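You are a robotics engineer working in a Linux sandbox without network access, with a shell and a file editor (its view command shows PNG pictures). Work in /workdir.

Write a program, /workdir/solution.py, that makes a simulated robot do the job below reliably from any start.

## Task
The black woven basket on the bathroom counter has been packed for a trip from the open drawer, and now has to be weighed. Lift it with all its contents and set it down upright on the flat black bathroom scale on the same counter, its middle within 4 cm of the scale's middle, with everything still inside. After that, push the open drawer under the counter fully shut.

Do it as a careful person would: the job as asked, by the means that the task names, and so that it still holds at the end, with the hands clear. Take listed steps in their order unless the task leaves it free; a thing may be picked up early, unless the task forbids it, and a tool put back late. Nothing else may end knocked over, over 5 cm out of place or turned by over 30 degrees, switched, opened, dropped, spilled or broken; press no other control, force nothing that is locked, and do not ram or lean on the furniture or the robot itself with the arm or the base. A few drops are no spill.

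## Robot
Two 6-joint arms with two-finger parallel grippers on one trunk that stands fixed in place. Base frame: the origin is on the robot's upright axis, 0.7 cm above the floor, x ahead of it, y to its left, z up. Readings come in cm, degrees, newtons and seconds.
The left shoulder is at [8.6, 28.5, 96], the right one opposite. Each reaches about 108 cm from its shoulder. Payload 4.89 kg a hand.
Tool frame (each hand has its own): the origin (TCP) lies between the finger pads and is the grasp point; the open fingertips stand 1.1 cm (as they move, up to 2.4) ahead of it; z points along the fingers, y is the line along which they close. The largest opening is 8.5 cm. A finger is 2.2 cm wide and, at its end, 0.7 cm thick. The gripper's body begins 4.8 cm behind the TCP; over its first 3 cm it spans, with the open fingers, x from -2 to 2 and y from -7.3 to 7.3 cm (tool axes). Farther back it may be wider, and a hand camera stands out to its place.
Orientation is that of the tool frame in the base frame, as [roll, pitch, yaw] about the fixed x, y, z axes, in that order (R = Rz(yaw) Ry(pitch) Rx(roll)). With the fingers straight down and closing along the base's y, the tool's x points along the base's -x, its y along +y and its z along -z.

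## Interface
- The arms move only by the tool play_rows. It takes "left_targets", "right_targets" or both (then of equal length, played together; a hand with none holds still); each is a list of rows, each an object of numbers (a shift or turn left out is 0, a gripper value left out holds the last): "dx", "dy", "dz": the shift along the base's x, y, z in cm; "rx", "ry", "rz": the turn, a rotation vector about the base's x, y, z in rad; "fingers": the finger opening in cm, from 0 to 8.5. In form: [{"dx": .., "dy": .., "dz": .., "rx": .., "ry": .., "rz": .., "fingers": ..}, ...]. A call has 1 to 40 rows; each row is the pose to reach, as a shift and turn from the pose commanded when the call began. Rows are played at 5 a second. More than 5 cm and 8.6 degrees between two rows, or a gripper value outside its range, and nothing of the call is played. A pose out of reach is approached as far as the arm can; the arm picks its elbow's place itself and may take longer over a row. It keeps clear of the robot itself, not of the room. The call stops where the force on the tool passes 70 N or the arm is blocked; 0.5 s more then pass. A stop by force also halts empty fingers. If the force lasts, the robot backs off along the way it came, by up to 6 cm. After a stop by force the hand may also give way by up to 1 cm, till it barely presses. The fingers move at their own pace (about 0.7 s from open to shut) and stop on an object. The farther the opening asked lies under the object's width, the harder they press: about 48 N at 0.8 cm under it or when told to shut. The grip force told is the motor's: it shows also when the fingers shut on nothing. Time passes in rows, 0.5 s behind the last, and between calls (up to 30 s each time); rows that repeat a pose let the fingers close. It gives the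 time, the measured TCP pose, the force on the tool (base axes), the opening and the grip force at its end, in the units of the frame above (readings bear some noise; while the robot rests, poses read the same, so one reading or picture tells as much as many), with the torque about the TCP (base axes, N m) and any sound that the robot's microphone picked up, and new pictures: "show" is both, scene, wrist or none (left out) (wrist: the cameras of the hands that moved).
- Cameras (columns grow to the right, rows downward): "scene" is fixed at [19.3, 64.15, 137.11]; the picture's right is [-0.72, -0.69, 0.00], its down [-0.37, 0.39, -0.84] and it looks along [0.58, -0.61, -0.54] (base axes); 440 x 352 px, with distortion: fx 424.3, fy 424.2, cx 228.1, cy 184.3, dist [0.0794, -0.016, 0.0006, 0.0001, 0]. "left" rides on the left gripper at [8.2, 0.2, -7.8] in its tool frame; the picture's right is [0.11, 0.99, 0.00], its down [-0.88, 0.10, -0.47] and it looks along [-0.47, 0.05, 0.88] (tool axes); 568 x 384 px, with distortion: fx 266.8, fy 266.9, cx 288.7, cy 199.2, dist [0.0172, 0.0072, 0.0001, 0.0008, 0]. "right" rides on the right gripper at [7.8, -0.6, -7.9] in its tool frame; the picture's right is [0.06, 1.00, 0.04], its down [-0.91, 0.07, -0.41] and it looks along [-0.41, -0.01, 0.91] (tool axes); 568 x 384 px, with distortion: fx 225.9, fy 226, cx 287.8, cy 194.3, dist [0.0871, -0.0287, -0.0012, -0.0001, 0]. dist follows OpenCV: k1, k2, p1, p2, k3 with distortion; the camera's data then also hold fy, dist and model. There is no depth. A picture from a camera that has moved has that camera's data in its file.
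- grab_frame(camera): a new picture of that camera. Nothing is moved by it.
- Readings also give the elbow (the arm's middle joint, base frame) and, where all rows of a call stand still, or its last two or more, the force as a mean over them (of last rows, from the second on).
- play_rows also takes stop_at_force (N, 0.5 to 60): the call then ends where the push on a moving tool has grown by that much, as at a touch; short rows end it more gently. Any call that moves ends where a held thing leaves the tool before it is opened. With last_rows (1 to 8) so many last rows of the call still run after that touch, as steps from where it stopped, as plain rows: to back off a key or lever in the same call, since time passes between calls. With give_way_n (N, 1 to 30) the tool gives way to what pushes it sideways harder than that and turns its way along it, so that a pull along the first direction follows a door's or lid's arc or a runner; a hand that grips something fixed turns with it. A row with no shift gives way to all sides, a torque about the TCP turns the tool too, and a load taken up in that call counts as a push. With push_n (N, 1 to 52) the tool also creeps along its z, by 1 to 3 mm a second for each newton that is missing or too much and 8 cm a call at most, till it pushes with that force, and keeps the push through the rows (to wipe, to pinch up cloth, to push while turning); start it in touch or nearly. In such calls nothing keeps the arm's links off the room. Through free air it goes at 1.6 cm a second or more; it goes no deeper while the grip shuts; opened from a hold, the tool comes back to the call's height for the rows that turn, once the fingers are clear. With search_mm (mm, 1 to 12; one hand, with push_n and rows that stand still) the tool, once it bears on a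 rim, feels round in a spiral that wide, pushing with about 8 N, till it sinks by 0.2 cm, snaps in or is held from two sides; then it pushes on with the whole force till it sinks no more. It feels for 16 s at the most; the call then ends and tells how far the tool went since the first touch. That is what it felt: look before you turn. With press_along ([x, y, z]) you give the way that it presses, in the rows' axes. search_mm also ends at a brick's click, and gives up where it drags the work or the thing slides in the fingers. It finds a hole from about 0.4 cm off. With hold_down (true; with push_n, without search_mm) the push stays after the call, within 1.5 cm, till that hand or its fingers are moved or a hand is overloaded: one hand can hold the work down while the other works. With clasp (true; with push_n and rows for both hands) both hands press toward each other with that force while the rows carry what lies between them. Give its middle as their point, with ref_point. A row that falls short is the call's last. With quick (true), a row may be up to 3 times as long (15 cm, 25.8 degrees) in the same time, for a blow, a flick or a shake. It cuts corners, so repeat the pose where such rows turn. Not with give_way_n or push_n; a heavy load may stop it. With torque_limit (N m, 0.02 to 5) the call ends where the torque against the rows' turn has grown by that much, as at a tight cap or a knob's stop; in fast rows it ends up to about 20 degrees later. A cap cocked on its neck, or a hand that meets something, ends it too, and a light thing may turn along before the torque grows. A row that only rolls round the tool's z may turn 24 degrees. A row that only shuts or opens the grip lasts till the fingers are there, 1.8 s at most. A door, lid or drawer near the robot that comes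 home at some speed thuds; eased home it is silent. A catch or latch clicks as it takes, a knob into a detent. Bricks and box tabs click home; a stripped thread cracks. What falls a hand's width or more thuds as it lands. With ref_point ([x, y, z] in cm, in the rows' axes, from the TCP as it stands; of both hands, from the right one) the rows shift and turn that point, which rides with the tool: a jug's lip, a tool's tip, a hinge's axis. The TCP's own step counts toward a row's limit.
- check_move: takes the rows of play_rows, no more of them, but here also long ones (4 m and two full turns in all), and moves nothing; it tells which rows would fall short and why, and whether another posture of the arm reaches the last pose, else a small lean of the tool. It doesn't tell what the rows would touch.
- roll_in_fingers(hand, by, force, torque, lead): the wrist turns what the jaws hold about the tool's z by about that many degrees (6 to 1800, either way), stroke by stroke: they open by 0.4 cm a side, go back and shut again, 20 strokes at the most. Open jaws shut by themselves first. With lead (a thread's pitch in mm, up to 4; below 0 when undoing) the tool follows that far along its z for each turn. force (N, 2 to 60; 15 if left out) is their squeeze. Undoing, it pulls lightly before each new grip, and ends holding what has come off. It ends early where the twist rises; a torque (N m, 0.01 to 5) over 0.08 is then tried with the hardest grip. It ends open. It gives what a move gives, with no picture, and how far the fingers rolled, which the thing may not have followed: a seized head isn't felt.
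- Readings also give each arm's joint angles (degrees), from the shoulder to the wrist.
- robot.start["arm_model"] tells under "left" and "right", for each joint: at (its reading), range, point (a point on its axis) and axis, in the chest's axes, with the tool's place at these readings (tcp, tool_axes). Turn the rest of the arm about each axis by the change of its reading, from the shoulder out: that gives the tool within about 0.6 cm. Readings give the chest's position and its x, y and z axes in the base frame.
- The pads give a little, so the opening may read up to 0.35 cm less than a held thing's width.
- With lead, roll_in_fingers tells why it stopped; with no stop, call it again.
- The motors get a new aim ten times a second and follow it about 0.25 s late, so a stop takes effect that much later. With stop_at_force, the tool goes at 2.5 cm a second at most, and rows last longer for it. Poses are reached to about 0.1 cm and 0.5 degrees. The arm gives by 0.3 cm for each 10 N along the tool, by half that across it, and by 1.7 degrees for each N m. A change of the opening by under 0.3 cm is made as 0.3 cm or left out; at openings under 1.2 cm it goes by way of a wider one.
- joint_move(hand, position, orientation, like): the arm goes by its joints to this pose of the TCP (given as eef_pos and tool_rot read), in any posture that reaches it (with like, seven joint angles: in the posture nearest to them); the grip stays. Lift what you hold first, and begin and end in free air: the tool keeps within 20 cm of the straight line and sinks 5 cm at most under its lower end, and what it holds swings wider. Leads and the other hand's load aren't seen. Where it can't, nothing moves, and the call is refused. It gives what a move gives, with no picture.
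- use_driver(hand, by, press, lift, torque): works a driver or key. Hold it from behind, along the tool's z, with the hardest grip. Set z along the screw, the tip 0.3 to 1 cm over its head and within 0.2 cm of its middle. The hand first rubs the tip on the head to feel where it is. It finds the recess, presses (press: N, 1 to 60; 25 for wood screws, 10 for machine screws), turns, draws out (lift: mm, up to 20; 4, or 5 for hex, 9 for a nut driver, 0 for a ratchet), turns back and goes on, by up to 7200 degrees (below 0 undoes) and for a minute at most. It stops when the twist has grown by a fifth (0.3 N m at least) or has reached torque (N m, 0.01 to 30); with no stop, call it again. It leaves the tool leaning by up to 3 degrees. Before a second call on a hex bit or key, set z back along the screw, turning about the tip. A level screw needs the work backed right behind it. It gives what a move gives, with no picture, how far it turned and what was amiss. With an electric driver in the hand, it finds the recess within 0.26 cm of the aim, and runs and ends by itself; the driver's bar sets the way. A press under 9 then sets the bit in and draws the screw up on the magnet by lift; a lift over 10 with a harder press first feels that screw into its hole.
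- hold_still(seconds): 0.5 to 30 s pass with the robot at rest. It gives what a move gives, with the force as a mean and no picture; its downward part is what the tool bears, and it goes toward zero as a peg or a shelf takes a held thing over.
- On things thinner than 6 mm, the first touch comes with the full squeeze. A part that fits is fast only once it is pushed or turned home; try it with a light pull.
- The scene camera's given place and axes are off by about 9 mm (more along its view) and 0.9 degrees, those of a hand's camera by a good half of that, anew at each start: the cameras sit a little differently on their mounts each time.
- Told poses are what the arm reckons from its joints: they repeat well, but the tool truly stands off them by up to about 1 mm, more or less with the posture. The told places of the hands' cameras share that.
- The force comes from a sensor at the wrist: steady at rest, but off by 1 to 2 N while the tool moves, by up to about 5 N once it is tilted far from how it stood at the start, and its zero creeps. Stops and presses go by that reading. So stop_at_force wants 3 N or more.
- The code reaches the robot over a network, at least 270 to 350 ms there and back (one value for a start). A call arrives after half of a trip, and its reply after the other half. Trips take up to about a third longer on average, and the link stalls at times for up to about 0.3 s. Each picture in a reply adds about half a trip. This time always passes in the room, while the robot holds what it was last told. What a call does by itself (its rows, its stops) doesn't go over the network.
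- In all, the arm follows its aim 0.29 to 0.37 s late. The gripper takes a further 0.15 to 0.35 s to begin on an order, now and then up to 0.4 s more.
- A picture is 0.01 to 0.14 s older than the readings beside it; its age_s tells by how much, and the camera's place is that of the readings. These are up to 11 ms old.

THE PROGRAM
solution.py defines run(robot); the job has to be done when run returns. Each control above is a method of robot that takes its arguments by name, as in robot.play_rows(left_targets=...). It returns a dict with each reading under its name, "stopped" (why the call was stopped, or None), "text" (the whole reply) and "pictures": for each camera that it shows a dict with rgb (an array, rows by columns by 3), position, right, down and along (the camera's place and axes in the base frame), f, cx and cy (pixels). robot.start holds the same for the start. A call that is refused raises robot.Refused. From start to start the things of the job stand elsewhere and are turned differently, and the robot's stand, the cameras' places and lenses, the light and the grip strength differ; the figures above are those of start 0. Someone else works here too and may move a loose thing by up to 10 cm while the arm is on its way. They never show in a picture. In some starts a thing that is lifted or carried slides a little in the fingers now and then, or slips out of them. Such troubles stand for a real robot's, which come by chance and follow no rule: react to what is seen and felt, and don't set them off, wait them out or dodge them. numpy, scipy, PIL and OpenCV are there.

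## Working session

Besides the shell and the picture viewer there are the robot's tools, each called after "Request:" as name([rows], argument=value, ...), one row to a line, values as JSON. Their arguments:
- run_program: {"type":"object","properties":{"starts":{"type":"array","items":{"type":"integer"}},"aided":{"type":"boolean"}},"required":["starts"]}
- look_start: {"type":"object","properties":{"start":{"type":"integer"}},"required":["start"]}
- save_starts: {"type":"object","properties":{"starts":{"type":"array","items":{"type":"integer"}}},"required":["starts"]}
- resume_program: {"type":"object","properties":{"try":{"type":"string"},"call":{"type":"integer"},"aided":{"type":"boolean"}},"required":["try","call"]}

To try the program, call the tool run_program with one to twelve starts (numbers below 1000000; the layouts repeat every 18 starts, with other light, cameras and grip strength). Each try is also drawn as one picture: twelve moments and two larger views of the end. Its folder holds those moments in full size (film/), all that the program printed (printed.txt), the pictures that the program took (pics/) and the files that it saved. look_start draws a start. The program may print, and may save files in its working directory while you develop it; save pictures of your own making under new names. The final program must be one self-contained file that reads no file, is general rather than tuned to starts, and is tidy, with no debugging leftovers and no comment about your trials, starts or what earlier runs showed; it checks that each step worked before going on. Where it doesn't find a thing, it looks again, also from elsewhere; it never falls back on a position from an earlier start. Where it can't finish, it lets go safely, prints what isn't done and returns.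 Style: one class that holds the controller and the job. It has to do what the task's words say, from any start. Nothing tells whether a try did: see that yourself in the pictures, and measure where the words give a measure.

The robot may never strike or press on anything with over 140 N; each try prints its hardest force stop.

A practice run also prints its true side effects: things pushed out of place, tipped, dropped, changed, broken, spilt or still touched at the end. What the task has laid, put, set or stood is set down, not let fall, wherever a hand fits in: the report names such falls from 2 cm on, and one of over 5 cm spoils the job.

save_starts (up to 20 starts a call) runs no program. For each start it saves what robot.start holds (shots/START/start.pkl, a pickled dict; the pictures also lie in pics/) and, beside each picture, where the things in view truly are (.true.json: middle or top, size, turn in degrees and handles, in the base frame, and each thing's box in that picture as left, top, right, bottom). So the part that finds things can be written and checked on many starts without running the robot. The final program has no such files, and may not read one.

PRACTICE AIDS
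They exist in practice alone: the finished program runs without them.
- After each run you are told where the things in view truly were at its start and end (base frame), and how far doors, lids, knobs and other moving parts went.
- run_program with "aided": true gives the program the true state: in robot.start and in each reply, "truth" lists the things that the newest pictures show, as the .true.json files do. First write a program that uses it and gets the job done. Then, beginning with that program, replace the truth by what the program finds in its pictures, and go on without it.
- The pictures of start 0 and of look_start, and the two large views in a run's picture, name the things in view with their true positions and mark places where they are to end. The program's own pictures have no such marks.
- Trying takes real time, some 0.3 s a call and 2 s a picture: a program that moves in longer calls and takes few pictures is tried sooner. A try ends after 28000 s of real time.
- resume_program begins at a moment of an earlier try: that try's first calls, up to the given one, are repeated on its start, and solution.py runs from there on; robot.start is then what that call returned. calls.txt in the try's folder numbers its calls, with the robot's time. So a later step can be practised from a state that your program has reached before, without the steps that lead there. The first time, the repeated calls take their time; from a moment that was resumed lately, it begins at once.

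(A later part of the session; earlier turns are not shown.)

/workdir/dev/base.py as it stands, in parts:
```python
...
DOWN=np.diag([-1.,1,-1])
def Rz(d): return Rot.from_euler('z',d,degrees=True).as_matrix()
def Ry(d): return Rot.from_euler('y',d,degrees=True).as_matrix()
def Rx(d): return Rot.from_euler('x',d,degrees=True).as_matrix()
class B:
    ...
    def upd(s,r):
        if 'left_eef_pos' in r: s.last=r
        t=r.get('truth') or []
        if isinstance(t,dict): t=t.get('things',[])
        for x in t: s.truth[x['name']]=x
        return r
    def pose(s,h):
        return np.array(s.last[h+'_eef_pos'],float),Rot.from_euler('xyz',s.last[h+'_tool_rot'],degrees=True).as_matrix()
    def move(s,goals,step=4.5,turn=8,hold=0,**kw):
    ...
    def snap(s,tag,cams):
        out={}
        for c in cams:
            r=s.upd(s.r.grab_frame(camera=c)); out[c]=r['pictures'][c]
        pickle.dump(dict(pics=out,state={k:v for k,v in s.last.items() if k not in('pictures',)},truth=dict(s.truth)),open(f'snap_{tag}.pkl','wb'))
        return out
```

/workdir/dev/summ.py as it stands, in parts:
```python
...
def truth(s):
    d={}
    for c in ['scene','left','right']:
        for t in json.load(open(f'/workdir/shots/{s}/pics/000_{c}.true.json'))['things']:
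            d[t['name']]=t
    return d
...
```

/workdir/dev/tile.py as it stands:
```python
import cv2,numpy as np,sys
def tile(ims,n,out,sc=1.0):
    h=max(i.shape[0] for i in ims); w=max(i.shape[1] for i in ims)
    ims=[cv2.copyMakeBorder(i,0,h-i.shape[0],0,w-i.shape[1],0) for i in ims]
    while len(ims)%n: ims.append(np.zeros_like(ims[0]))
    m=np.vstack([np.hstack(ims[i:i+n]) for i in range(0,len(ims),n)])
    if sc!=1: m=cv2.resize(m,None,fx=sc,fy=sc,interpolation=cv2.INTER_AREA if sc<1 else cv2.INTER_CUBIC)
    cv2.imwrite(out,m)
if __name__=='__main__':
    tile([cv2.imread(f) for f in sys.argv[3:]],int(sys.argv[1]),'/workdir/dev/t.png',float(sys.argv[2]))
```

```bash
cd /workdir; for d in runs/005*; do echo $d; grep -E '^(D|E|shut|F|G|down|open|I) ' $d/log.txt | tr -d ',' | cut -c1-260; done
```

```text
runs/005_start1
D 17.1 [76.4 -28.1 83.5] 169.0 0 77.2 S [89.2 23.4] -103.0 [-1.1 -6.1] [2.8 4.6] ([-0.2 0.7 0.3] [-0.08 -0.03 -0.01] 8.51 0.1) ([0.3 0.5 -0.9] [0.01 0.05 -0.03] 8.51 0.0)  []
E 24.0 [76.4 -28.1 83.5] 169.0 0 77.2 S [89.2 23.4] -103.0 [-1.0 -6.2] [2.8 4.3] ([0.0 1.0 0.5] [-0.06 -0.03 0.02] 4.01 0.1) ([0.0 0.4 -1.0] [0.03 0.01 -0.02] 4.05 0.0)  []
shut 27.7 [76.2 -28.1 83.5] 169.0 0 77.2 S [89.2 23.4] -103.0 [-1.2 -6.2] [2.8 4.2] ([-4.5 -0.3 1.8] [0.36 0.05 -0.57] 0.72 49.6) ([2.9 2.3 1.1] [-0.36 -0.26 0.1] 1.6 46.0)  []
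F 30.4 [76.1 -28.1 87.3] 169.0 1 80.8 S [89.2 23.4] -103.0 [-1.1 -6.2] [2.8 4.2] ([-3.1 -0.9 -4.8] [0.29 -0.05 -0.72] 0.72 50.2) ([3.5 1.7 -4.5] [0.01 0.24 0.28] 1.6 46.2)  []
G 37.2 [88.5 23.2 87.0] 168.0 2 80.1 S [89.2 23.4] -103.0 [-1.2 -6.5] [2.8 4.1] ([-7.3 -8.5 -7.3] [1.16 -0.56 -0.29] 0.76 49.9) ([7.7 9.3 -0.8] [-0.28 0.24 0.35] 0.76 50.0)  []
down 41.1 [88.5 23.1 86.2] 168.0 2 79.3 S [89.2 23.4] -103.0 [-1.2 -6.4] [2.8 4.2] ([-2.0 -2.6 -5.1] [0.14 -0.01 -0.1] 0.72 49.4) ([2.4 3.5 -0.3] [0.0 0.11 0.23] 0.76 49.5) stopped in row 6 (right hand): the force on the tool changed by as much as was asked; t
open 43.7 [88.5 23.0 85.7] 168.0 0 79.4 S [89.2 23.4] -103.0 [-1.2 -6.3] [2.8 4.2] ([-0.1 0.6 -0.2] [-0.09 -0.03 -0.01] 4.08 0.0) ([0.2 0.3 -0.7] [0.03 0.04 -0.04] 4.01 0.2)  []
I 47.4 [88.5 23.0 85.7] 168.0 0 79.4 S [89.2 23.4] -103.0 [-1.2 -6.3] [2.8 4.2] ([-0.4 0.5 -0.4] [-0.07 -0.07 0.0] 8.51 0.0) ([0.5 0.6 -0.3] [-0.03 0.09 -0.04] 8.51 0.1)  []
runs/005_start2
D 15.5 [76.0 -17.3 91.4] -176.0 0 84.5 S [82.3 21.5] -88.0 [-1.2 -6.8] [3.2 5.0] ([-0.2 -0.6 -0.3] [0.06 -0.03 0.02] 8.53 0.1) ([1.2 1.0 0.3] [-0.11 0.16 0.0] 8.53 0.1)  []
E 22.3 [76.0 -17.3 91.4] -176.0 0 84.5 S [82.3 21.5] -88.0 [-1.2 -6.8] [3.2 5.0] ([-0.1 -0.7 0.1] [0.09 0.0 0.03] 4.0 0.2) ([1.2 1.2 0.5] [-0.14 0.16 0.01] 4.0 0.0)  []
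shut 25.6 [75.8 -17.4 91.4] -177.0 0 84.5 S [82.3 21.5] -88.0 [-1.3 -6.8] [3.1 5.0] ([-1.5 -2.7 1.4] [0.33 -0.06 -0.78] 0.83 46.9) ([3.4 3.5 3.3] [-0.3 0.17 0.41] 1.85 42.6)  []
F 28.2 [75.7 -17.4 95.1] -177.0 1 88.0 S [82.3 21.5] -88.0 [-1.2 -6.7] [3.2 5.0] ([-1.6 -2.8 -5.4] [0.43 0.1 -0.83] 0.83 46.8) ([3.7 2.7 -4.3] [-0.06 0.5 0.64] 1.79 43.2)  []
G 34.9 [81.1 21.2 94.4] -179.0 3 86.8 S [82.3 21.5] -88.0 [-1.1 -6.8] [3.3 5.0] ([-3.6 -3.5 0.1] [0.36 -0.05 -0.93] 0.83 46.7) ([4.9 3.3 -6.1] [-0.51 0.82 0.36] 1.79 43.1)  []
down 38.1 [81.2 21.2 94.1] -179.0 2 86.8 S [82.3 21.5] -88.0 [-1.2 -6.8] [3.2 5.0] ([-0.3 -4.0 -0.2] [0.3 -0.24 -0.2] 0.83 46.5) ([2.4 3.6 -2.9] [-0.24 0.32 0.26] 1.79 43.4) stopped in row 4 (left hand): the force on the tool changed by as much as was asked; t
open 40.6 [81.3 21.2 93.9] -179.0 0 86.9 S [82.3 21.5] -88.0 [-1.3 -6.8] [3.1 5.0] ([0.0 -1.1 0.3] [0.17 -0.01 0.02] 3.95 0.1) ([1.7 1.4 0.4] [-0.17 0.21 0.03] 4.03 0.0)  []
I 44.3 [81.3 21.2 93.9] -179.0 0 86.9 S [82.3 21.5] -88.0 [-1.3 -6.8] [3.1 5.0] ([0.7 -0.8 -0.6] [0.07 0.07 -0.02] 8.53 0.0) ([2.1 0.8 0.1] [-0.07 0.27 0.05] 8.53 0.1)  []
runs/005_start7
D 15.2 [82.7 -9.6 90.2] -177.0 0 83.3 S [95.0 29.9] -97.0 [-1.3 -6.7] [3.2 5.0] ([0.4 -1.1 -0.1] [0.15 0.05 0.01] 8.53 0.0) ([-1.0 0.7 -1.0] [-0.08 -0.13 -0.1] 8.53 0.0)  []
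E 21.6 [82.7 -9.6 90.2] -177.0 0 83.3 S [95.0 29.9] -97.0 [-1.3 -6.7] [3.2 5.0] ([-0.1 -1.3 0.3] [0.19 -0.01 0.04] 4.03 0.0) ([-1.3 0.9 -0.2] [-0.15 -0.19 -0.13] 4.0 0.1)  []
shut 24.9 [82.5 -9.7 90.2] -178.0 0 83.3 S [95.0 29.9] -97.0 [-1.3 -6.8] [3.1 5.0] ([-4.6 -2.8 2.2] [0.39 -0.2 -1.1] 0.84 83.4) ([1.1 2.8 2.5] [-0.42 -0.11 0.55] 1.83 80.4)  []
F 27.5 [82.4 -9.7 94.0] -178.0 1 86.9 S [95.0 29.9] -97.0 [-1.2 -6.9] [3.1 5.0] ([-2.9 -2.3 -4.4] [0.38 0.11 -1.09] 0.84 83.9) ([1.9 2.3 -4.5] [-0.17 0.03 0.38] 1.83 80.0)  []
G 33.5 [92.5 27.9 93.4] 173.0 2 85.8 S [95.0 29.9] -97.0 [-1.1 -6.7] [3.2 5.1] ([4.7 4.4 1.6] [-0.13 0.18 -0.62] 0.84 83.9) ([-5.7 -4.2 -9.2] [-0.89 0.76 0.88] 1.8 80.1)  []
down 36.5 [92.4 27.9 93.1] 173.0 2 85.5 S [95.0 29.9] -97.0 [-1.2 -6.8] [3.2 5.0] ([-2.2 -4.7 -0.8] [0.24 -0.03 -0.19] 0.84 83.6) ([2.1 4.8 -5.4] [-0.38 0.35 0.12] 1.8 80.0) stopped in row 3 (right hand): the force on the tool changed by as much as was asked; 
open 39.4 [92.3 28.0 92.7] 172.0 0 85.7 S [95.0 29.9] -97.0 [-1.2 -6.8] [3.0 5.0] ([0.6 -1.3 0.6] [0.21 0.07 -0.01] 4.03 0.0) ([-0.9 0.3 -0.4] [-0.06 -0.13 -0.08] 4.09 0.1)  []
I 42.9 [92.3 28.0 92.7] 172.0 0 85.7 S [95.0 29.9] -97.0 [-1.2 -6.8] [3.0 5.0] ([0.8 -1.8 0.5] [0.27 0.11 0.0] 8.53 0.0) ([-0.9 0.8 -1.0] [-0.1 -0.17 -0.11] 8.53 0.2)  []
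runs/005_start9
D 15.2 [74.4 -29.6 92.4] 178.0 0 85.3 S [90.0 14.2] -115.0 [-1.3 -6.8] [3.2 5.1] ([-1.0 0.9 0.2] [-0.13 -0.12 -0.01] 8.53 0.0) ([0.7 0.3 0.2] [-0.07 0.12 0.02] 8.53 0.0)  []
E 21.5 [74.4 -29.6 92.4] 178.0 0 85.3 S [90.0 14.2] -115.0 [-1.3 -6.8] [3.2 5.1] ([-1.0 0.9 -0.1] [-0.15 -0.15 -0.01] 4.0 0.1) ([0.9 0.2 0.5] [-0.09 0.17 0.06] 4.03 0.1)  []
shut 24.7 [74.1 -29.7 92.4] 177.0 0 85.3 S [90.0 14.2] -115.0 [-1.2 -6.9] [3.2 5.2] ([-4.3 -0.7 -0.1] [-0.53 -0.56 -1.0] 0.83 91.3) ([2.2 1.1 4.3] [-0.6 0.21 0.43] 1.84 87.8)  []
F 27.2 [74.1 -29.8 96.0] 176.0 2 88.5 S [90.0 14.2] -115.0 [-1.1 -6.9] [3.2 5.2] ([-2.5 1.7 -2.4] [0.1 -0.37 -1.07] 0.86 91.8) ([2.0 -1.4 -4.4] [-0.13 0.67 0.64] 1.8 88.5)  []
G 32.3 [86.1 7.3 95.9] 158.0 2 88.4 S [90.0 14.2] -115.0 [-1.2 -6.9] [3.3 5.1] ([16.7 21.1 -1.6] [-0.13 0.07 -1.59] 0.83 91.9) ([-17.8 -20.8 -4.3] [0.02 0.35 0.69] 1.8 87.9)  []
down 35.8 [86.3 7.2 95.1] 157.0 1 87.8 S [90.0 14.2] -115.0 [-1.2 -6.9] [3.1 5.1] ([-0.7 0.5 -0.8] [0.02 -0.34 -0.11] 0.83 91.8) ([-0.6 -0.7 -1.9] [-0.1 0.19 0.07] 1.8 88.2) stopped in row 7 (right hand): the force on the tool changed by as much as was asked; 
open 37.7 [86.3 7.2 94.9] 157.0 0 87.8 S [90.0 14.2] -115.0 [-1.3 -6.9] [3.1 5.1] ([-1.0 0.5 0.2] [-0.07 -0.14 0.0] 4.07 0.1) ([0.3 -0.3 0.5] [-0.02 0.08 0.04] 4.03 0.4)  []
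I 41.3 [86.3 7.2 94.9] 157.0 0 87.8 S [90.0 14.2] -115.0 [-1.3 -6.9] [3.1 5.1] ([-1.1 0.7 0.0] [-0.1 -0.15 0.01] 8.53 0.1) ([0.6 0.1 0.2] [-0.02 0.12 0.03] 8.53 0.1)  []
```

```bash
cd /workdir; python3 - <<'E'
import pickle
for s in (1,7,9):
    st=pickle.load(open(f'runs/005_start{s}/snap_G.pkl','rb'))['state']
    print([l for l in st['text'].split('\n') if not any(k in l for k in ['force','moment','chest','opening'])])
E
cd runs/005_start9/pics;  python3 /workdir/dev/tile.py 4 0.75 $(ls *.png | tail -n +4 | head -16)
```

```text
['time: 37.2', 'left_eef_pos: [93.45, 36.34, 91.42]', 'left_tool_rot: [-169.8, 8.4, 167.8]', 'left_joint angles: [-8.6, 55.7, 0.0, 42.7, 102.6, 77.5, -21.1]', 'left_elbow: [40.79, 46.59, 119.99]', 'right_eef_pos: [77.61, 18.44, 91.55]', 'right_tool_rot: [166.6, -20.9, 83.0]', 'right_joint angles: [29.9, 56.6, 0.0, 47.8, 127.9, 82.0, 131.0]', 'right_elbow: [36.41, -23.69, 119.4]', "left joints allow a turn about the tool's z of: [150.0, -190.0]", "right joints allow a turn about the tool's z of: [40.0, -300.0]"]
['time: 33.5', 'left_eef_pos: [96.92, 43.47, 98.9]', 'left_tool_rot: [-167.1, 7.9, 174.2]', 'left_joint angles: [-13.4, 69.9, 0.0, 3.6, 76.7, 75.2, -19.6]', 'left_elbow: [45.01, 50.5, 110.59]', 'left hand out of reach, approached as far as the arm can: row 25 (row 25: joint 3 at its end (1 is at the shoulder); short by 1.0 cm and 0.0 degrees)', 'right_eef_pos: [81.7, 20.91, 98.55]', 'right_tool_rot: [167.8, -20.5, 89.5]', 'right_joint angles: [29.1, 72.9, 0.0, 4.3, 98.4, 78.8, 123.9]', 'right_elbow: [41.19, -21.61, 108.51]', 'right hand out of reach, approached as far as the arm can: row 25 (row 25: joint 3 at its end (1 is at the shoulder); short by 0.5 cm and 0.0 degrees)', "left joints allow a turn about the tool's z of: [150.0, -190.0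]", "right joints allow a turn about the tool's z of: [50.0, -300.0]"]
['time: 32.3', 'left_eef_pos: [93.91, 21.56, 101.12]', 'left_tool_rot: [-168.0, 8.3, 158.7]', 'left_joint angles: [0.7, 68.7, 0.0, 2.6, 74.8, 75.8, -21.0]', 'left_elbow: [45.61, 40.81, 111.39]', 'left hand out of reach, approached as far as the arm can: row 21 (row 21: joint 3 at its end (1 is at the shoulder); short by 1.7 cm and 1.0 degrees)', 'right_eef_pos: [73.46, 3.3, 101.12]', 'right_tool_rot: [167.5, -21.1, 74.2]', 'right_joint angles: [21.9, 33.8, 0.0, 74.1, 130.9, 81.6, 131.7]', 'right_elbow: [27.7, -32.59, 131.31]', "left joints allow a turn about the tool's z of: [150.0, -190.0]", "right joints allow a turn about the tool's z of: [40.0, -300.0]"]
```

View /workdir/dev/t.png

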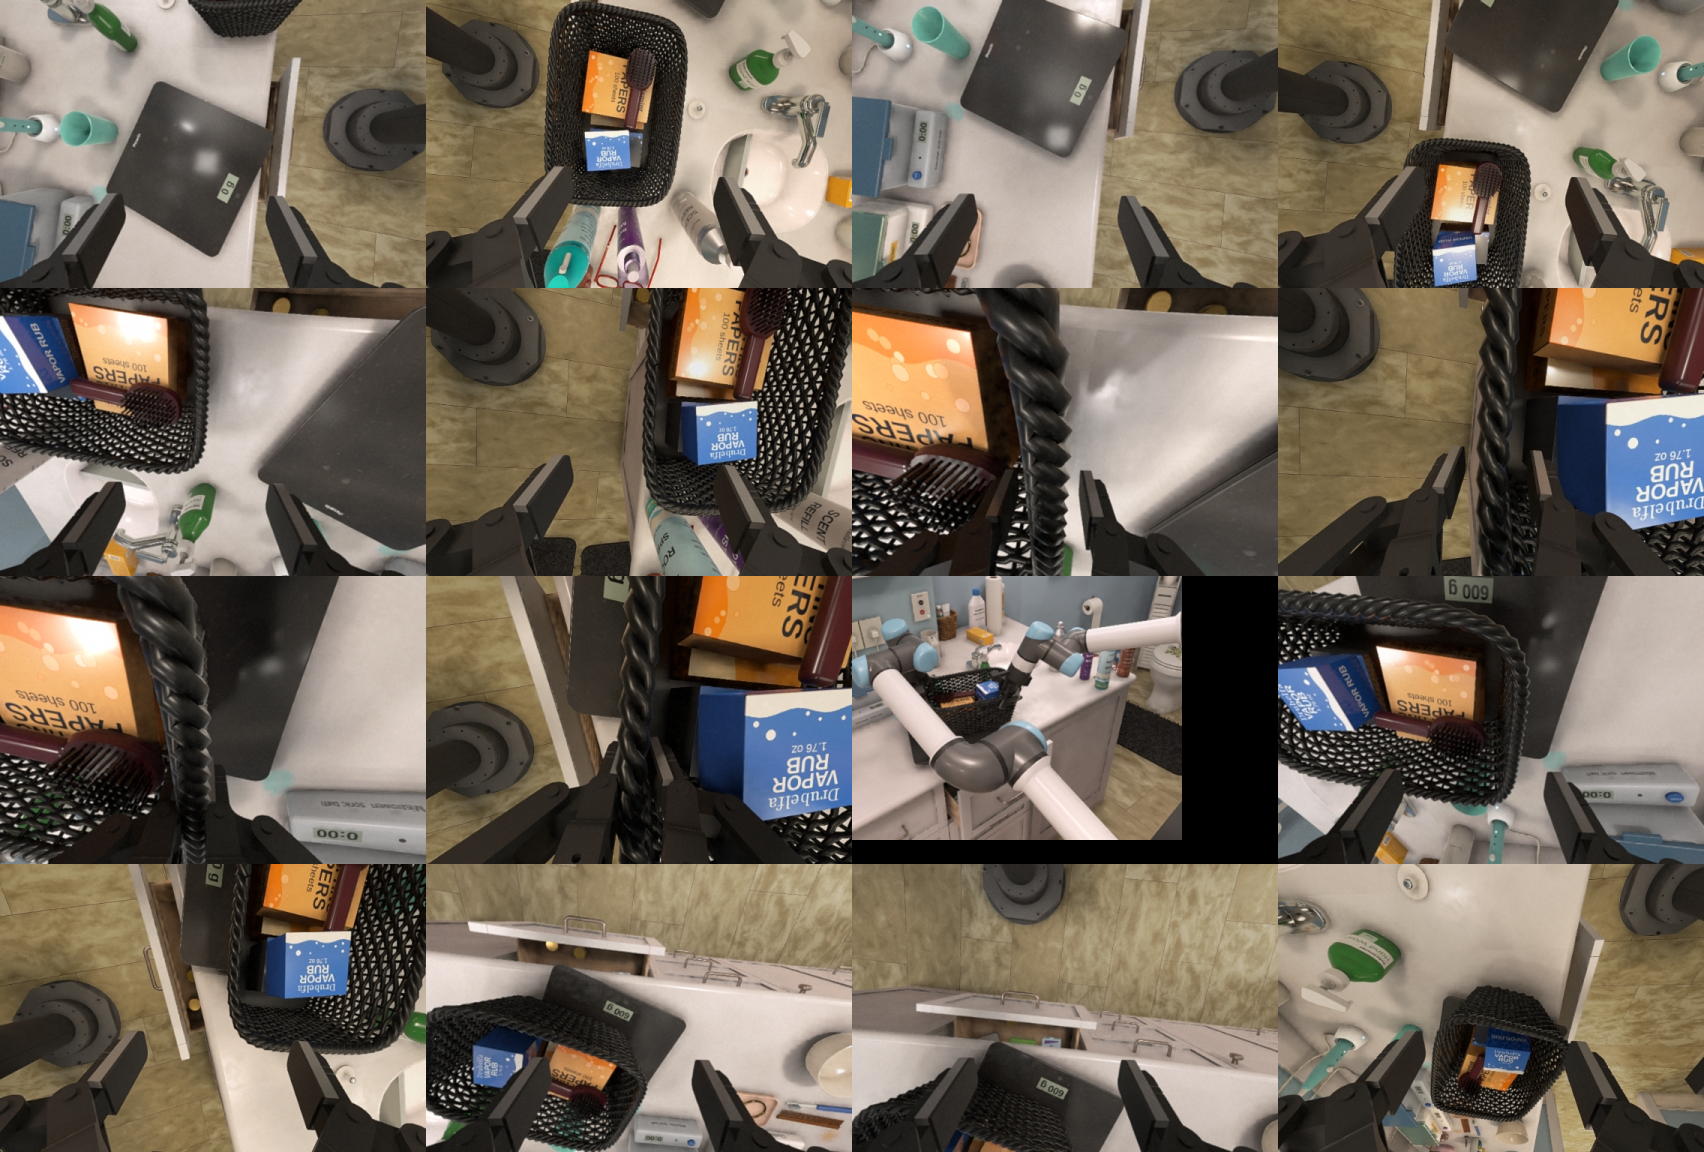

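```bash
cd /workdir; cat dev/base.py > solution.py; cat >> solution.py <<'E'
def run(robot):
    b=B(robot); log=open('log.txt','w')
    def bk():
        t=b.truth['black woven basket']; return np.array(t['centre']),t['size'],(t['yaw']+90)%180-90,t['foot_top_z'][1]
    def probe(h,o,Rw,Rt,tag):
        c,(W,L,H),yaw,top=bk()
        g=np.array([c[0],c[1],top])+Rz(yaw)@o; up=Rz(yaw)@Rw[:,2]; R=Rz(yaw)@Rw@Rt
        b.move({h:(g+up*7,R,3.5)})
        b.move({h:(g,R,3.5)},step=2,hold=1); m0=np.array(b.last[h+'_moment']); f0=np.array(b.last[h+'_contact_force'])
        b.move({h:(None,None,0)},hold=1); l=b.last; t=b.truth['black woven basket']
        a=(l[h+'_opening'],(np.array(l[h+'_moment'])-m0).round(2),(Rz(-yaw)@(np.array(t['centre'])-c)).round(1),bk()[2]-yaw,t['tilt'])
        print(tag,f0,*a,file=log,flush=True)
        b.move({h:(None,None,3.5)})
        b.move({h:(g+up*7,R,3.5)})
    c,(W,L,H),yaw,top=bk()
    b.move({'right':([60,-18,112],Ry(-12.5)@Rz(-90)@DOWN,3.5)})
    for fy,lean,d in [(0,0,2.4),(-0.1,0,2.4),(0.1,0,2.4),(-0.15,0,2.4),(0.15,0,2.4),(-0.2,0,2.4),(0.2,0,2.4),(-0.25,0,2.4),(0.25,0,2.4),(-0.3,0,2.4),(0.3,0,2.4),(-0.15,22,2.4),(-0.2,22,2.4)]:
        probe('right',np.array([-W/2+0.5+d*0.22,fy*L,-d]),Ry(-12.5),Rx(lean)@Rz(-90)@DOWN,f'near {fy} {lean} {d}')
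    b.move({'right':([55,-30,115],None,3.5)})
    b.move({'left':([70,10,112],DOWN,3.5)})
    for x in (0,2,-2,-4):
        d=2.4
        probe('left',np.array([x,L/2-0.5-d*0.22,-d]),Rx(-12.5),Ry(-8)@DOWN,f'left {x}')
E
```

```text
(no output)
```

Request:
run_program(starts=[0], aided=true)

```text
start 0: the program ran to its end; ended at 156 s after 88 calls; force stops 0; side effects: red hairbrush was pushed out of place; picture: runs/006_start0/film.png
truly, at the start (base frame, cm): black woven basket middle [76.2, -14.6, 85.7], turned -176.0 degrees; bathroom scale pan top [79.2, 25.0, 81.4], turned -81.0 degrees; top far right counter drawer middle [74.9, 20.5, 59.5], slid to 9.73 (shut 0.0, open 37.0); vapor rub box middle [75.6, -21.1, 88.8], turned -168.0 degrees; blotting papers box middle [75.6, -9.8, 85.9], turned -90.0 degrees; room spray can middle [74.1, -36.8, 90.7], turned -90.0 degrees; hairbrush middle [78.7, -9.6, 88.9], turned 88.0 degrees; cotton balls box middle [76.7, -21.0, 83.0], turned -176.0 degrees; heat patches box middle [75.9, -10.7, 82.0], turned -86.0 degrees; body mist can middle [83.1, -36.2, 89.7], turned -105.0 degrees; bathroom scale middle [77.5, 24.7, 80.3], turned -81.0 degrees; tanning mousse can middle [75.7, -52.0, 88.9], turned -115.0 degrees; left arm of the red reading glasses middle [80.0, -45.3, 81.3], turned to -0.0 degrees (shut 0.0, open 80.0); scent refill can middle [96.3, -31.5, 90.2], turned -100.0 degrees
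truly, at the end (base frame, cm): black woven basket middle [81.5, -12.8, 85.7], turned 152.0 degrees; bathroom scale pan top [79.2, 25.0, 81.4], turned -81.0 degrees; top far right counter drawer middle [74.9, 20.5, 59.5], slid to 9.73 (shut 0.0, open 37.0); hairbrush middle [81.2, -7.4, 88.9], turned 50.0 degrees; blotting papers box middle [83.3, -8.3, 85.9], turned -123.0 degrees; soap dispenser pump middle [104.4, 4.7, 94.5], slid to -0.0 (shut 0.0, open 1.3); heat patches box middle [83.0, -9.3, 82.0], turned -119.0 degrees; soap dispenser middle [105.0, 5.5, 85.8], turned 55.0 degrees; basin stopper middle [96.4, -8.7, 80.4], turned -134.0 degrees; vapor rub box middle [77.1, -17.2, 88.8], turned 162.0 degrees; cotton balls box middle [78.1, -17.7, 83.0], turned 154.0 degrees; bathroom scale middle [77.5, 24.7, 80.3], turned -81.0 degrees; rinsing cup middle [105.0, 21.7, 83.7], turned 158.0 degrees; room spray can middle [74.1, -36.8, 90.7], turned -90.0 degrees; basin faucet lever middle [117.0, -3.3, 87.0], turned to -0.0 degrees (shut 0.0, open 30.0); scent refill can middle [96.3, -31.5, 90.2], turned -100.0 degrees
truly, parts that move: top far right counter drawer slides from 0 (shut) to 370 (open) mm: 97.3 at the start, 97.3 to 97.3 on the way, 97.3 at the end; left arm of the red reading glasses turns from 0 (shut) to 80 (open) degrees: -0 at the start, -0 to -0 on the way, -0 at the end; soap dispenser pump slides from 0 (shut) to 13 (open) mm: -0 at the start, -0 to -0 on the way, -0 at the end; electric toothbrush power button slides from 0 (shut) to 3 (open) mm: -0 at the start, -0 to -0 on the way, -0 at the end; pin tin lid turns from 0 (shut) to 110 (open) degrees: -0 at the start, -0 to -0 on the way, -0 at the end; basin faucet lever turns from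 0 (shut) to 30 (open) degrees: -0 at the start, -0 to -0 on the way, -0 at the end
```

```bash
cd /workdir; cat runs/006*/log.txt; python3 - <<'E'
import pickle,numpy as np
from scipy.spatial.transform import Rotation as Rot
np.set_printoptions(precision=2,suppress=True)
A=[]
for s in range(20):
    st=pickle.load(open(f'shots/{s}/start.pkl','rb'))
    for h in ('left','right'):
        R=Rot.from_euler('xyz',st[h+'_tool_rot'],degrees=True).as_matrix(); p=st['pictures'][h]
        A.append(np.r_[R.T@(p['position']-st[h+'_eef_pos']),R.T@p['along'],R.T@p['right'],p['f'],p['cx'],p['cy'],p['rgb'].shape[:2]])
A=np.array(A); print(A.min(0)); print(A.mean(0)); print(A.max(0))
E
```

```text
near 0 0 2.4 [-0.4  0.4  0.8] 0.77 [-0.06 -0.05 -0.01] [ 0.1 -0.   0. ] 0.0 0
near -0.1 0 2.4 [ 0.1 -0.3  0.1] 0.77 [0.45 0.49 0.27] [-0.  -0.2  0. ] -1.0 0
near 0.1 0 2.4 [ 0.6 -0.4  0.8] 0.77 [-0.01 -0.03 -0.06] [ 0.1 -0.   0. ] 0.0 0
near -0.15 0 2.4 [0.2 0.  0.9] 0.77 [-0.06 -0.09  0.17] [-0.  -0.1  0. ] 0.0 0
near 0.15 0 2.4 [0.7 0.1 0.9] 0.77 [ 0.15 -0.07 -0.14] [0. 0. 0.] 0.0 0
near -0.2 0 2.4 [ 0.3 -0.6  0.2] 0.77 [-0.09 -0.03  0.2 ] [ 0.1 -0.1  0. ] -1.0 0
near 0.2 0 2.4 [ 0.9 -0.8  1. ] 0.77 [-0.29  0.15 -0.08] [0. 0. 0.] 0.0 0
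near -0.25 0 2.4 [-0.1  0.2  0.7] 1.33 [-0.02 -0.12  0.23] [-0.2 -0.1  0. ] -1.0 0
near 0.25 0 2.4 [-0.7  0.7  1. ] 1.33 [ 0.15  0.05 -0.26] [-0.2  0.1  0. ] 1.0 0
near -0.3 0 2.4 [-16.7  -4.9  43.8] 5.11 [-0.01  0.01  0.02] [-0.7  0.   0.6] 0.0 6
near 0.3 0 2.4 [-0.5 -1.   4. ] 2.34 [ 0.14 -0.41 -0.05] [2.2 6.2 2. ] -17.0 25
near -0.15 22 2.4 [0.1 0.2 0.9] 0.77 [-0.04 -0.03  0.21] [0. 0. 0.] 0.0 0
near -0.2 22 2.4 [1.  0.2 1. ] 0.77 [-0.98  0.24 -0.29] [ 0.1 -0.3  0. ] -1.0 0
left 0 [-0.1  0.3  0.7] 0.8 [ 0.31 -0.74  0.09] [ 0.  -0.1  0. ] 0.0 0
left 2 [-0.4  0.2  0.3] 0.77 [ 0.41 -0.11 -0.17] [ 0.4 -0.   0. ] 2.0 0
left -2 [-0.5  0.3  0.9] 0.77 [ 0.27  0.44 -0.28] [-0.3 -0.1  0. ] -2.0 0
left -4 [-0.1  1.3  0.4] 0.77 [ 0.3   0.56 -0.18] [-0.4 -0.1  0. ] -2.0 0
[  7.6   -0.69  -8.26  -0.51  -0.07   0.86  -0.11   0.99  -0.1  225.9
 267.   180.6  384.   568.  ]
[  8.17   0.12  -7.8   -0.43   0.     0.9    0.01   1.    -0.   258.45
 284.93 191.   384.   568.  ]
[  8.69   0.67  -7.4   -0.35   0.07   0.94   0.11   1.     0.09 298.7
 301.   200.9  384.   568.  ]
```

```bash
cd /workdir; cat dev/base.py > solution.py; cat >> solution.py <<'E'
def run(robot):
    b=B(robot); log=open('log.txt','w')
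    def bk():
        t=b.truth['black woven basket']; return np.array(t['centre']),t['size'],(t['yaw']+90)%180-90,t['foot_top_z'][1]
    def tr(tag):
        t=b.truth['black woven basket']; c=np.array(t['centre']); R=Rz(t['yaw']+180).T; l=b.last
        print(tag,l['time'],t['centre'],t['yaw'],t['tilt'],t['foot_top_z'],*[(R@(np.array(b.truth[n]['centre'])-c)).round(1)[:2].tolist() for n in ['vapor rub box','hairbrush']],l['left_eef_pos'][2],l['left_contact_force'],l['left_moment'],l['left_opening'],l['left_finger_force'],file=log,flush=True)
    b.move({'left':([60,20,118],Ry(-10)@Rx(-25)@Rz(90)@DOWN,5),'right':([45,-58,123],Rz(45)@Ry(-15)@DOWN,8.5)},hold=1)
    for depth,lean,pitch in [(5.5,10,13),(5.5,20,13),(5.5,10,19)]:
        print('=====',depth,lean,pitch,file=log)
        G=Ry(-pitch)@Rx(-lean)@Rz(90)@DOWN
        c,(W,L,H),yaw,top=bk()
        R=Rz(yaw)@G; up=Rz(yaw)@Ry(-13)@np.array([0,0,1.])
        g=np.array([c[0],c[1],top])+Rz(yaw)@np.array([-W/2+0.5+depth*0.22,0,-depth])
        b.move({'left':(g+up*11,R,3)},hold=1); b.snap('x',['left'])
        b.move({'left':(g+up*3.5,R,3)},step=2)
        b.move({'left':(g,R,3)},step=0.25,stop_at_force=3); tr('in')
        g=b.pose('left')[0]+up*0.15
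        b.move({'left':(g,None,0)},hold=4); tr('shut')
        for z in (1,2,3,4.2):
            b.move({'left':(g+[0,0,z],R,None)},step=0.3,hold=1); tr('up')
        b.move({'left':(g+[2,10,4.2],R,None)},step=1.5,hold=1); tr('side')
        b.move({'left':(g+[0,0,4.2],R,None)},step=1.5,hold=1); b.snap('x',['left']); tr('back')
        b.move({'left':(g,R,None)},step=0.7); tr('down')
        b.move({'left':(None,None,3)},hold=1)
        b.move({'left':(g+up*9,R,3)},hold=1); b.snap('x',['left']); tr('out')
E
```

```text
(no output)
```

Request:
run_program(starts=[2], aided=true)

```text
start 2: the program ran to its end; ended at 100 s after 49 calls; force stops 0; side effects: none; picture: runs/007_start2/film.png
truly, at the start (base frame, cm): black woven basket middle [76.0, -17.3, 91.4], turned -176.0 degrees; bathroom scale pan top [82.3, 21.5, 86.9], turned -88.0 degrees; top far right counter drawer middle [76.0, 19.0, 63.7], slid to 10.28 (shut 0.0, open 39.1); vapor rub box middle [75.3, -24.2, 94.7], turned -168.0 degrees; blotting papers box middle [75.5, -12.2, 91.7], turned -90.0 degrees; hairbrush middle [78.8, -12.1, 94.8], turned 88.0 degrees; room spray can middle [72.4, -41.4, 96.7], turned -93.0 degrees; cotton balls box middle [76.5, -24.1, 88.6], turned -176.0 degrees; heat patches box middle [75.7, -13.2, 87.6], turned -86.0 degrees; body mist can middle [81.9, -41.1, 95.7], turned -108.0 degrees; bathroom scale middle [80.5, 21.4, 85.7], turned -88.0 degrees; scent refill can middle [96.1, -36.8, 96.2], turned -103.0 degrees; tanning mousse can middle [73.5, -57.5, 94.8], turned -118.0 degrees; left arm of the red reading glasses middle [78.3, -50.6, 86.8], turned to 0.0 degrees (shut 0.0, open 80.0)
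truly, at the end (base frame, cm): black woven basket middle [76.1, -17.6, 91.4], turned -176.0 degrees; bathroom scale pan top [82.3, 21.5, 86.9], turned -88.0 degrees; top far right counter drawer middle [76.0, 19.0, 63.7], slid to 10.28 (shut 0.0, open 39.1); vapor rub box middle [75.4, -24.4, 94.7], turned -168.0 degrees; blotting papers box middle [75.6, -12.5, 91.7], turned -90.0 degrees; hairbrush middle [78.8, -12.3, 94.8], turned 88.0 degrees; cotton balls box middle [76.6, -24.4, 88.6], turned -176.0 degrees; heat patches box middle [75.9, -13.5, 87.6], turned -86.0 degrees; room spray can middle [72.4, -41.4, 96.7], turned -93.0 degrees; body mist can middle [81.9, -41.1, 95.7], turned -108.0 degrees; scent refill can middle [96.1, -36.8, 96.2], turned -103.0 degrees; basin stopper middle [96.3, -9.7, 85.8], turned 160.0 degrees; left arm of the red reading glasses middle [78.3, -50.6, 86.8], turned to 0.0 degrees (shut 0.0, open 80.0); tanning mousse can middle [73.5, -57.5, 94.8], turned -118.0 degrees; soap dispenser pump middle [105.0, -5.8, 100.7], slid to -0.0 (shut 0.0, open 1.3)
truly, parts that move: top far right counter drawer slides from 0 (shut) to 391 (open) mm: 102.8 at the start, 102.8 to 102.8 on the way, 102.8 at the end; left arm of the red reading glasses turns from 0 (shut) to 80 (open) degrees: 0 at the start, 0 to 0 on the way, 0 at the end; soap dispenser pump slides from 0 (shut) to 13 (open) mm: -0 at the start, -0 to -0 on the way, -0 at the end
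```

```bash
cd /workdir; cat runs/007*/log.txt | tr -d ,
```

```text
===== 5.5 10 13
in 12.2 [76.0 -17.3 91.4] -176.0 0 [84.5 98.3] [-1.2 -6.8] [3.2 5.0] 94.13 [-0.3 -0.7 1.2] [0.12 -0.01 0.04] 3.04 0.0
shut 14.2 [76.0 -17.3 91.4] -176.0 0 [84.5 98.3] [-1.3 -6.8] [3.1 5.0] 94.19 [0.4 -0.4 0.4] [0.09 0.09 0.13] 0.75 47.0
up 16.3 [75.9 -17.3 92.1] -176.0 1 [84.8 99.3] [-1.2 -6.8] [3.2 5.0] 95.05 [0.2 -1.3 -9.6] [0.06 0.96 0.0] 0.75 46.5
up 18.5 [75.9 -17.4 94.0] -176.0 2 [86.7 101.2] [-1.3 -6.7] [3.1 5.1] 96.49 [0.2 -1.0 -9.0] [0.02 0.98 0.06] 0.75 47.1
up 20.4 [75.9 -17.4 94.6] -176.0 0 [87.6 101.7] [-1.3 -6.7] [3.2 5.1] 97.33 [0.1 -1.1 -9.3] [0.04 0.96 0.04] 0.75 46.6
up 22.4 [75.9 -17.3 95.7] -176.0 0 [88.7 102.7] [-1.2 -6.8] [3.2 5.0] 98.45 [0.2 -0.9 -9.4] [0.02 0.95 0.03] 0.75 47.0
side 25.2 [78.0 -7.4 95.7] -176.0 0 [88.7 102.7] [-1.3 -6.8] [3.2 5.0] 98.5 [0.0 -1.3 -8.6] [0.04 0.91 0.02] 0.75 47.0
back 28.0 [75.9 -17.4 95.8] -176.0 0 [88.8 102.8] [-1.3 -6.7] [3.2 5.1] 98.53 [0.2 -1.1 -9.2] [0.05 0.97 0.04] 0.75 47.1
down 31.9 [76.1 -17.5 91.5] -176.0 0 [84.5 98.5] [-1.3 -6.7] [3.1 5.1] 94.28 [0.5 -0.9 -8.8] [0.03 1.04 0.03] 0.75 46.4
out 36.5 [76.1 -17.5 91.4] -176.0 0 [84.5 98.3] [-1.3 -6.7] [3.2 5.1] 103.03 [0.2 -0.7 -0.2] [0.09 0.0 0.01] 3.04 0.0
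===== 5.5 20 13
in 43.9 [76.1 -17.5 91.4] -176.0 0 [84.5 98.3] [-1.3 -6.7] [3.2 5.1] 94.48 [-0.2 -1.8 0.5] [0.26 -0.01 0.07] 2.99 0.1
shut 45.9 [76.1 -17.5 91.4] -176.0 0 [84.5 98.3] [-1.3 -6.7] [3.2 5.1] 94.6 [0.3 -1.7 0.2] [0.22 0.16 0.22] 0.75 46.6
up 48.3 [76.0 -17.5 92.4] -176.0 0 [85.4 99.5] [-1.3 -6.8] [3.2 5.0] 95.61 [0.4 -1.4 -9.3] [0.06 0.97 0.03] 0.75 47.2
up 50.4 [76.0 -17.4 93.5] -176.0 0 [86.5 100.6] [-1.2 -6.8] [3.2 5.0] 96.69 [0.2 -1.7 -9.5] [0.08 0.94 0.06] 0.81 46.9
up 52.4 [76.0 -17.6 94.4] -177.0 0 [87.4 101.5] [-1.2 -6.7] [3.1 5.0] 97.56 [0.2 -1.7 -9.0] [0.12 0.98 0.04] 0.81 46.6
up 54.6 [76.1 -17.5 95.7] -177.0 0 [88.7 102.7] [-1.2 -6.8] [3.1 5.0] 98.86 [0.3 -2.0 -9.4] [0.15 0.99 0.03] 0.81 46.9
side 57.3 [78.0 -7.6 95.6] -176.0 0 [88.6 102.6] [-1.3 -6.7] [3.2 5.1] 98.84 [0.0 -1.7 -9.1] [0.11 0.93 0.05] 0.81 46.5
back 60.1 [76.1 -17.6 95.7] -177.0 1 [88.6 102.9] [-1.3 -6.7] [3.1 5.0] 98.84 [0.1 -1.4 -9.1] [0.08 0.99 0.01] 0.81 46.8
down 63.0 [76.0 -17.5 91.5] -176.0 0 [84.5 98.5] [-1.3 -6.8] [3.2 5.0] 94.64 [0.5 -1.5 -8.3] [0.12 1.04 0.07] 0.81 46.5
out 66.7 [76.1 -17.6 91.4] -176.0 0 [84.5 98.3] [-1.3 -6.7] [3.2 5.0] 103.41 [0.3 -1.2 0.1] [0.17 0.04 0.01] 3.04 0.1
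===== 5.5 10 19
in 74.2 [76.1 -17.6 91.4] -176.0 0 [84.5 98.3] [-1.3 -6.7] [3.2 5.0] 94.15 [-0.3 -1.3 0.9] [0.19 -0.02 0.09] 3.04 0.1
shut 77.2 [76.1 -17.7 91.8] -177.0 3 [84.3 99.3] [-1.4 -6.7] [3.0 5.1] 94.11 [0.6 -1.2 -4.6] [0.07 1.04 0.03] 0.88 46.1
up 79.3 [76.3 -17.7 93.8] -177.0 6 [85.7 102.0] [-1.6 -6.7] [2.7 5.1] 95.55 [0.6 -1.1 -8.8] [0.07 1.0 0.06] 0.88 46.5
up 82.0 [76.3 -17.6 94.3] -177.0 5 [86.3 102.2] [-1.5 -6.8] [2.9 5.1] 96.19 [-0.3 -1.3 -8.8] [0.08 0.92 0.08] 0.88 46.3
up 84.1 [76.3 -17.7 95.4] -177.0 5 [87.5 103.2] [-1.5 -6.7] [2.8 5.1] 97.36 [0.0 -1.0 -9.1] [0.02 0.96 0.01] 0.88 46.3
up 86.1 [76.2 -17.7 96.5] -177.0 5 [88.6 104.3] [-1.4 -6.7] [2.9 5.2] 98.46 [0.1 -1.1 -8.9] [0.07 0.97 0.04] 0.88 47.1
side 88.7 [78.3 -7.6 96.5] -177.0 5 [88.7 104.4] [-1.5 -6.8] [2.8 5.1] 98.51 [-0.3 -1.0 -8.7] [0.03 0.93 0.05] 0.88 46.4
back 91.4 [76.3 -17.7 96.6] -177.0 5 [88.6 104.5] [-1.5 -6.7] [2.8 5.2] 98.51 [0.4 -0.7 -8.6] [-0.01 1.06 0.04] 0.88 46.6
down 94.3 [76.3 -17.7 92.4] -177.0 5 [84.5 100.3] [-1.5 -6.7] [2.8 5.2] 94.31 [0.4 -1.2 -8.5] [0.08 1.05 0.06] 0.88 46.6
out 98.9 [76.1 -17.6 91.4] -176.0 0 [84.5 98.3] [-1.2 -6.7] [3.1 5.1] 103.13 [0.5 -0.9 0.4] [0.13 0.07 0.03] 2.99 0.1
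```

```bash
cd /workdir; cat > dev/one.py <<'E'
def run(robot):
    b=B(robot); log=open('log.txt','w')
    def bk():
        t=b.truth['black woven basket']; return np.array(t['centre']),t['size'],(t['yaw']+90)%180-90,t['foot_top_z'][1]
    def tr(tag):
        t=b.truth['black woven basket']; c=np.array(t['centre']); R=Rz(t['yaw']+180).T; l=b.last; s=b.truth['bathroom scale pan']
        print(tag,l['time'],t['centre'],t['yaw'],t['tilt'],t['foot_top_z'][0],'S',s['top'][:2],s['yaw'],*[(R@(np.array(b.truth[n]['centre'])-c)).round(1)[:2].tolist() for n in ['vapor rub box','hairbrush']],l['left_eef_pos'],l['left_contact_force'],l['left_moment'],l['left_opening'],l['left_finger_force'],(l['stopped'] or '').replace('the force on the tool changed by as much as was asked','TOUCH').split(';')[0][:150],*[x[:120] for x in l['text'].split('\n') if 'heard' in x or 'reach' in x],file=log,flush=True)
    tr('start')
    VL=Ry(-10)@Rx(-25)@Rz(90)@DOWN; VR=Ry(-10)@Rx(25)@Rz(-90)@DOWN; WR=Ry(-15)@Rx(55)@Rz(-90)@DOWN
    pl,pr=b.pose('left')[0],b.pose('right')[0]
    b.move({'left':([min(pl[0],62),pl[1],122],None,8.5),'right':([min(pr[0],58),pr[1],123],None,8.5)})
    b.move({'left':([78,18,121],VL,8.5),'right':([76,-38,124],VR,8.5)},hold=1); b.snap('A',['left','right']); tr('A')
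    b.move({'left':([78,36,121],VL,8.5),'right':([76,-20,124],VR,8.5)},hold=1); b.snap('B',['left','right']); tr('B')
    G=Ry(-13)@Rx(-18)@Rz(90)@DOWN
    c,(W,L,H),yaw,top=bk()
    b.move({'left':([c[0]-10,c[1]+8,top+20],Ry(-15)@Rx(-30)@Rz(90)@DOWN,8.5),'right':([62,-58,123],WR,8.5)},hold=1); b.snap('C',['left']); tr('C')
    for i in range(3):
        c,(W,L,H),yaw,top=bk()
        R=Rz(yaw)@G; up=Rz(yaw)@Ry(-13)@np.array([0,0,1.])
        off=np.array([-W/2+0.5,-0.5,0])
        g=np.array([c[0],c[1],top])+Rz(yaw)@off
        b.move({'left':(g+up*9,R,8.5)},hold=1); b.snap(f'D{i}',['left']); tr('D')
        if np.linalg.norm(bk()[0]-c)>0.5: continue
        b.move({'left':(g+up*3.5,R,5)},hold=1); b.snap(f'D{i}b',['left']); tr('Db')
        if np.linalg.norm(bk()[0]-c)>0.5: continue
        b.move({'left':(g-up*0.5,R,5)},step=0.5,stop_at_force=4); tr('E')
        if np.linalg.norm(bk()[0]-c)<0.5: break
        b.move({'left':(g+up*9,R,5)})
    b.move({'left':(None,None,2.4)})
    b.move({'left':(g-up*5.5,R,2.4)},step=0.3,stop_at_force=4); tr('in')
    b.move({'left':(b.pose('left')[0]+up*0.1,None,0)},hold=4); tr('shut')
    def carry(c,t,dyaw,n,right=None,**kw):
        p=b.pose('left')[0]; rows=[]; rr=[]
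        for i in range(1,n+1):
            f=(1-np.cos(np.pi*i/n))/2; dp=Rz(dyaw*f)@(p-c)+c+np.array(t)*f-p
            rows.append(dict(dx=float(dp[0]),dy=float(dp[1]),dz=float(dp[2]),rz=float(np.radians(dyaw*f))))
            if right is not None: rr.append(dict(zip(['dx','dy','dz'],map(float,(right-b.pose('right')[0])*f))))
        if rr: kw['right_targets']=rr
        b.upd(robot.play_rows(left_targets=rows,**kw))
    carry(c,[0,0,4.2],0,8); tr('F')
    sc=np.array(b.truth['bathroom scale pan']['top']); sy=b.truth['bathroom scale pan']['yaw']+90
    if b.last['left_opening']>0.4:
        carry(c,np.r_[(sc-c)[:2]-[0.8,0],0],sy-yaw,24,right=np.array([sc[0]-8,sc[1]-30,top+21])); tr('G')
    b.snap('G',['left','right']); tr('G')
    if b.last['left_opening']>0.4:
        b.move({'left':(b.pose('left')[0]-[0,0,4],None,None)},step=0.25,stop_at_force=4); tr('down')
        b.move({'left':(b.pose('left')[0]-[0,0,0.25],None,None)},hold=1); tr('down')
    b.move({'left':(None,None,2.4)},hold=1); tr('open')
    p=b.pose('left')[0]; up=Rz(sy)@Ry(-13)@np.array([0,0,1.])
    b.move({'left':(p+up*9,None,None)},step=2)
    c=bk()[0]
    b.move({'left':([c[0]-8,c[1]+4,top+23],Ry(-18)@Rx(-25)@Rz(90)@DOWN,8.5)},hold=1); b.snap('I',['left','right']); tr('I')
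    d=b.truth['top far right counter drawer']; hd=np.array(d['handles'][0]); ax=np.array(d['axis']); dy=np.degrees(np.arctan2(-ax[1],-ax[0]))
    b.move({'left':([62,18,top+14],Ry(15)@DOWN,8.5),'right':([60,-35,123],VR,None)},hold=1); b.snap('J0',['left'])
    b.move({'left':([48,18,top+8],Ry(8)@DOWN,8.5)},hold=1); b.snap('J1',['left'])
    P=Rz(dy)@Ry(-62)@DOWN
    p=hd+ax*2+[0,0,4]
    b.move({'left':(p+ax*1+[0,0,18],P,0)}); tr('K')
    b.move({'left':(p,P,0)},hold=1); tr('K0')
    b.move({'left':(p-ax*10,P,0)},step=0.5,stop_at_force=20); tr('push')
    b.move({'left':(p-ax*16,P,0)},step=0.2,stop_at_force=15); tr('push')
    b.move({'left':(p,P,0)},hold=1)
    b.move({'left':([48,18,top+8],Ry(8)@DOWN,8.5)},hold=1); b.snap('L',['left']); tr('end')
E
cat dev/base.py dev/one.py > solution.py
```

```text
(no output)
```

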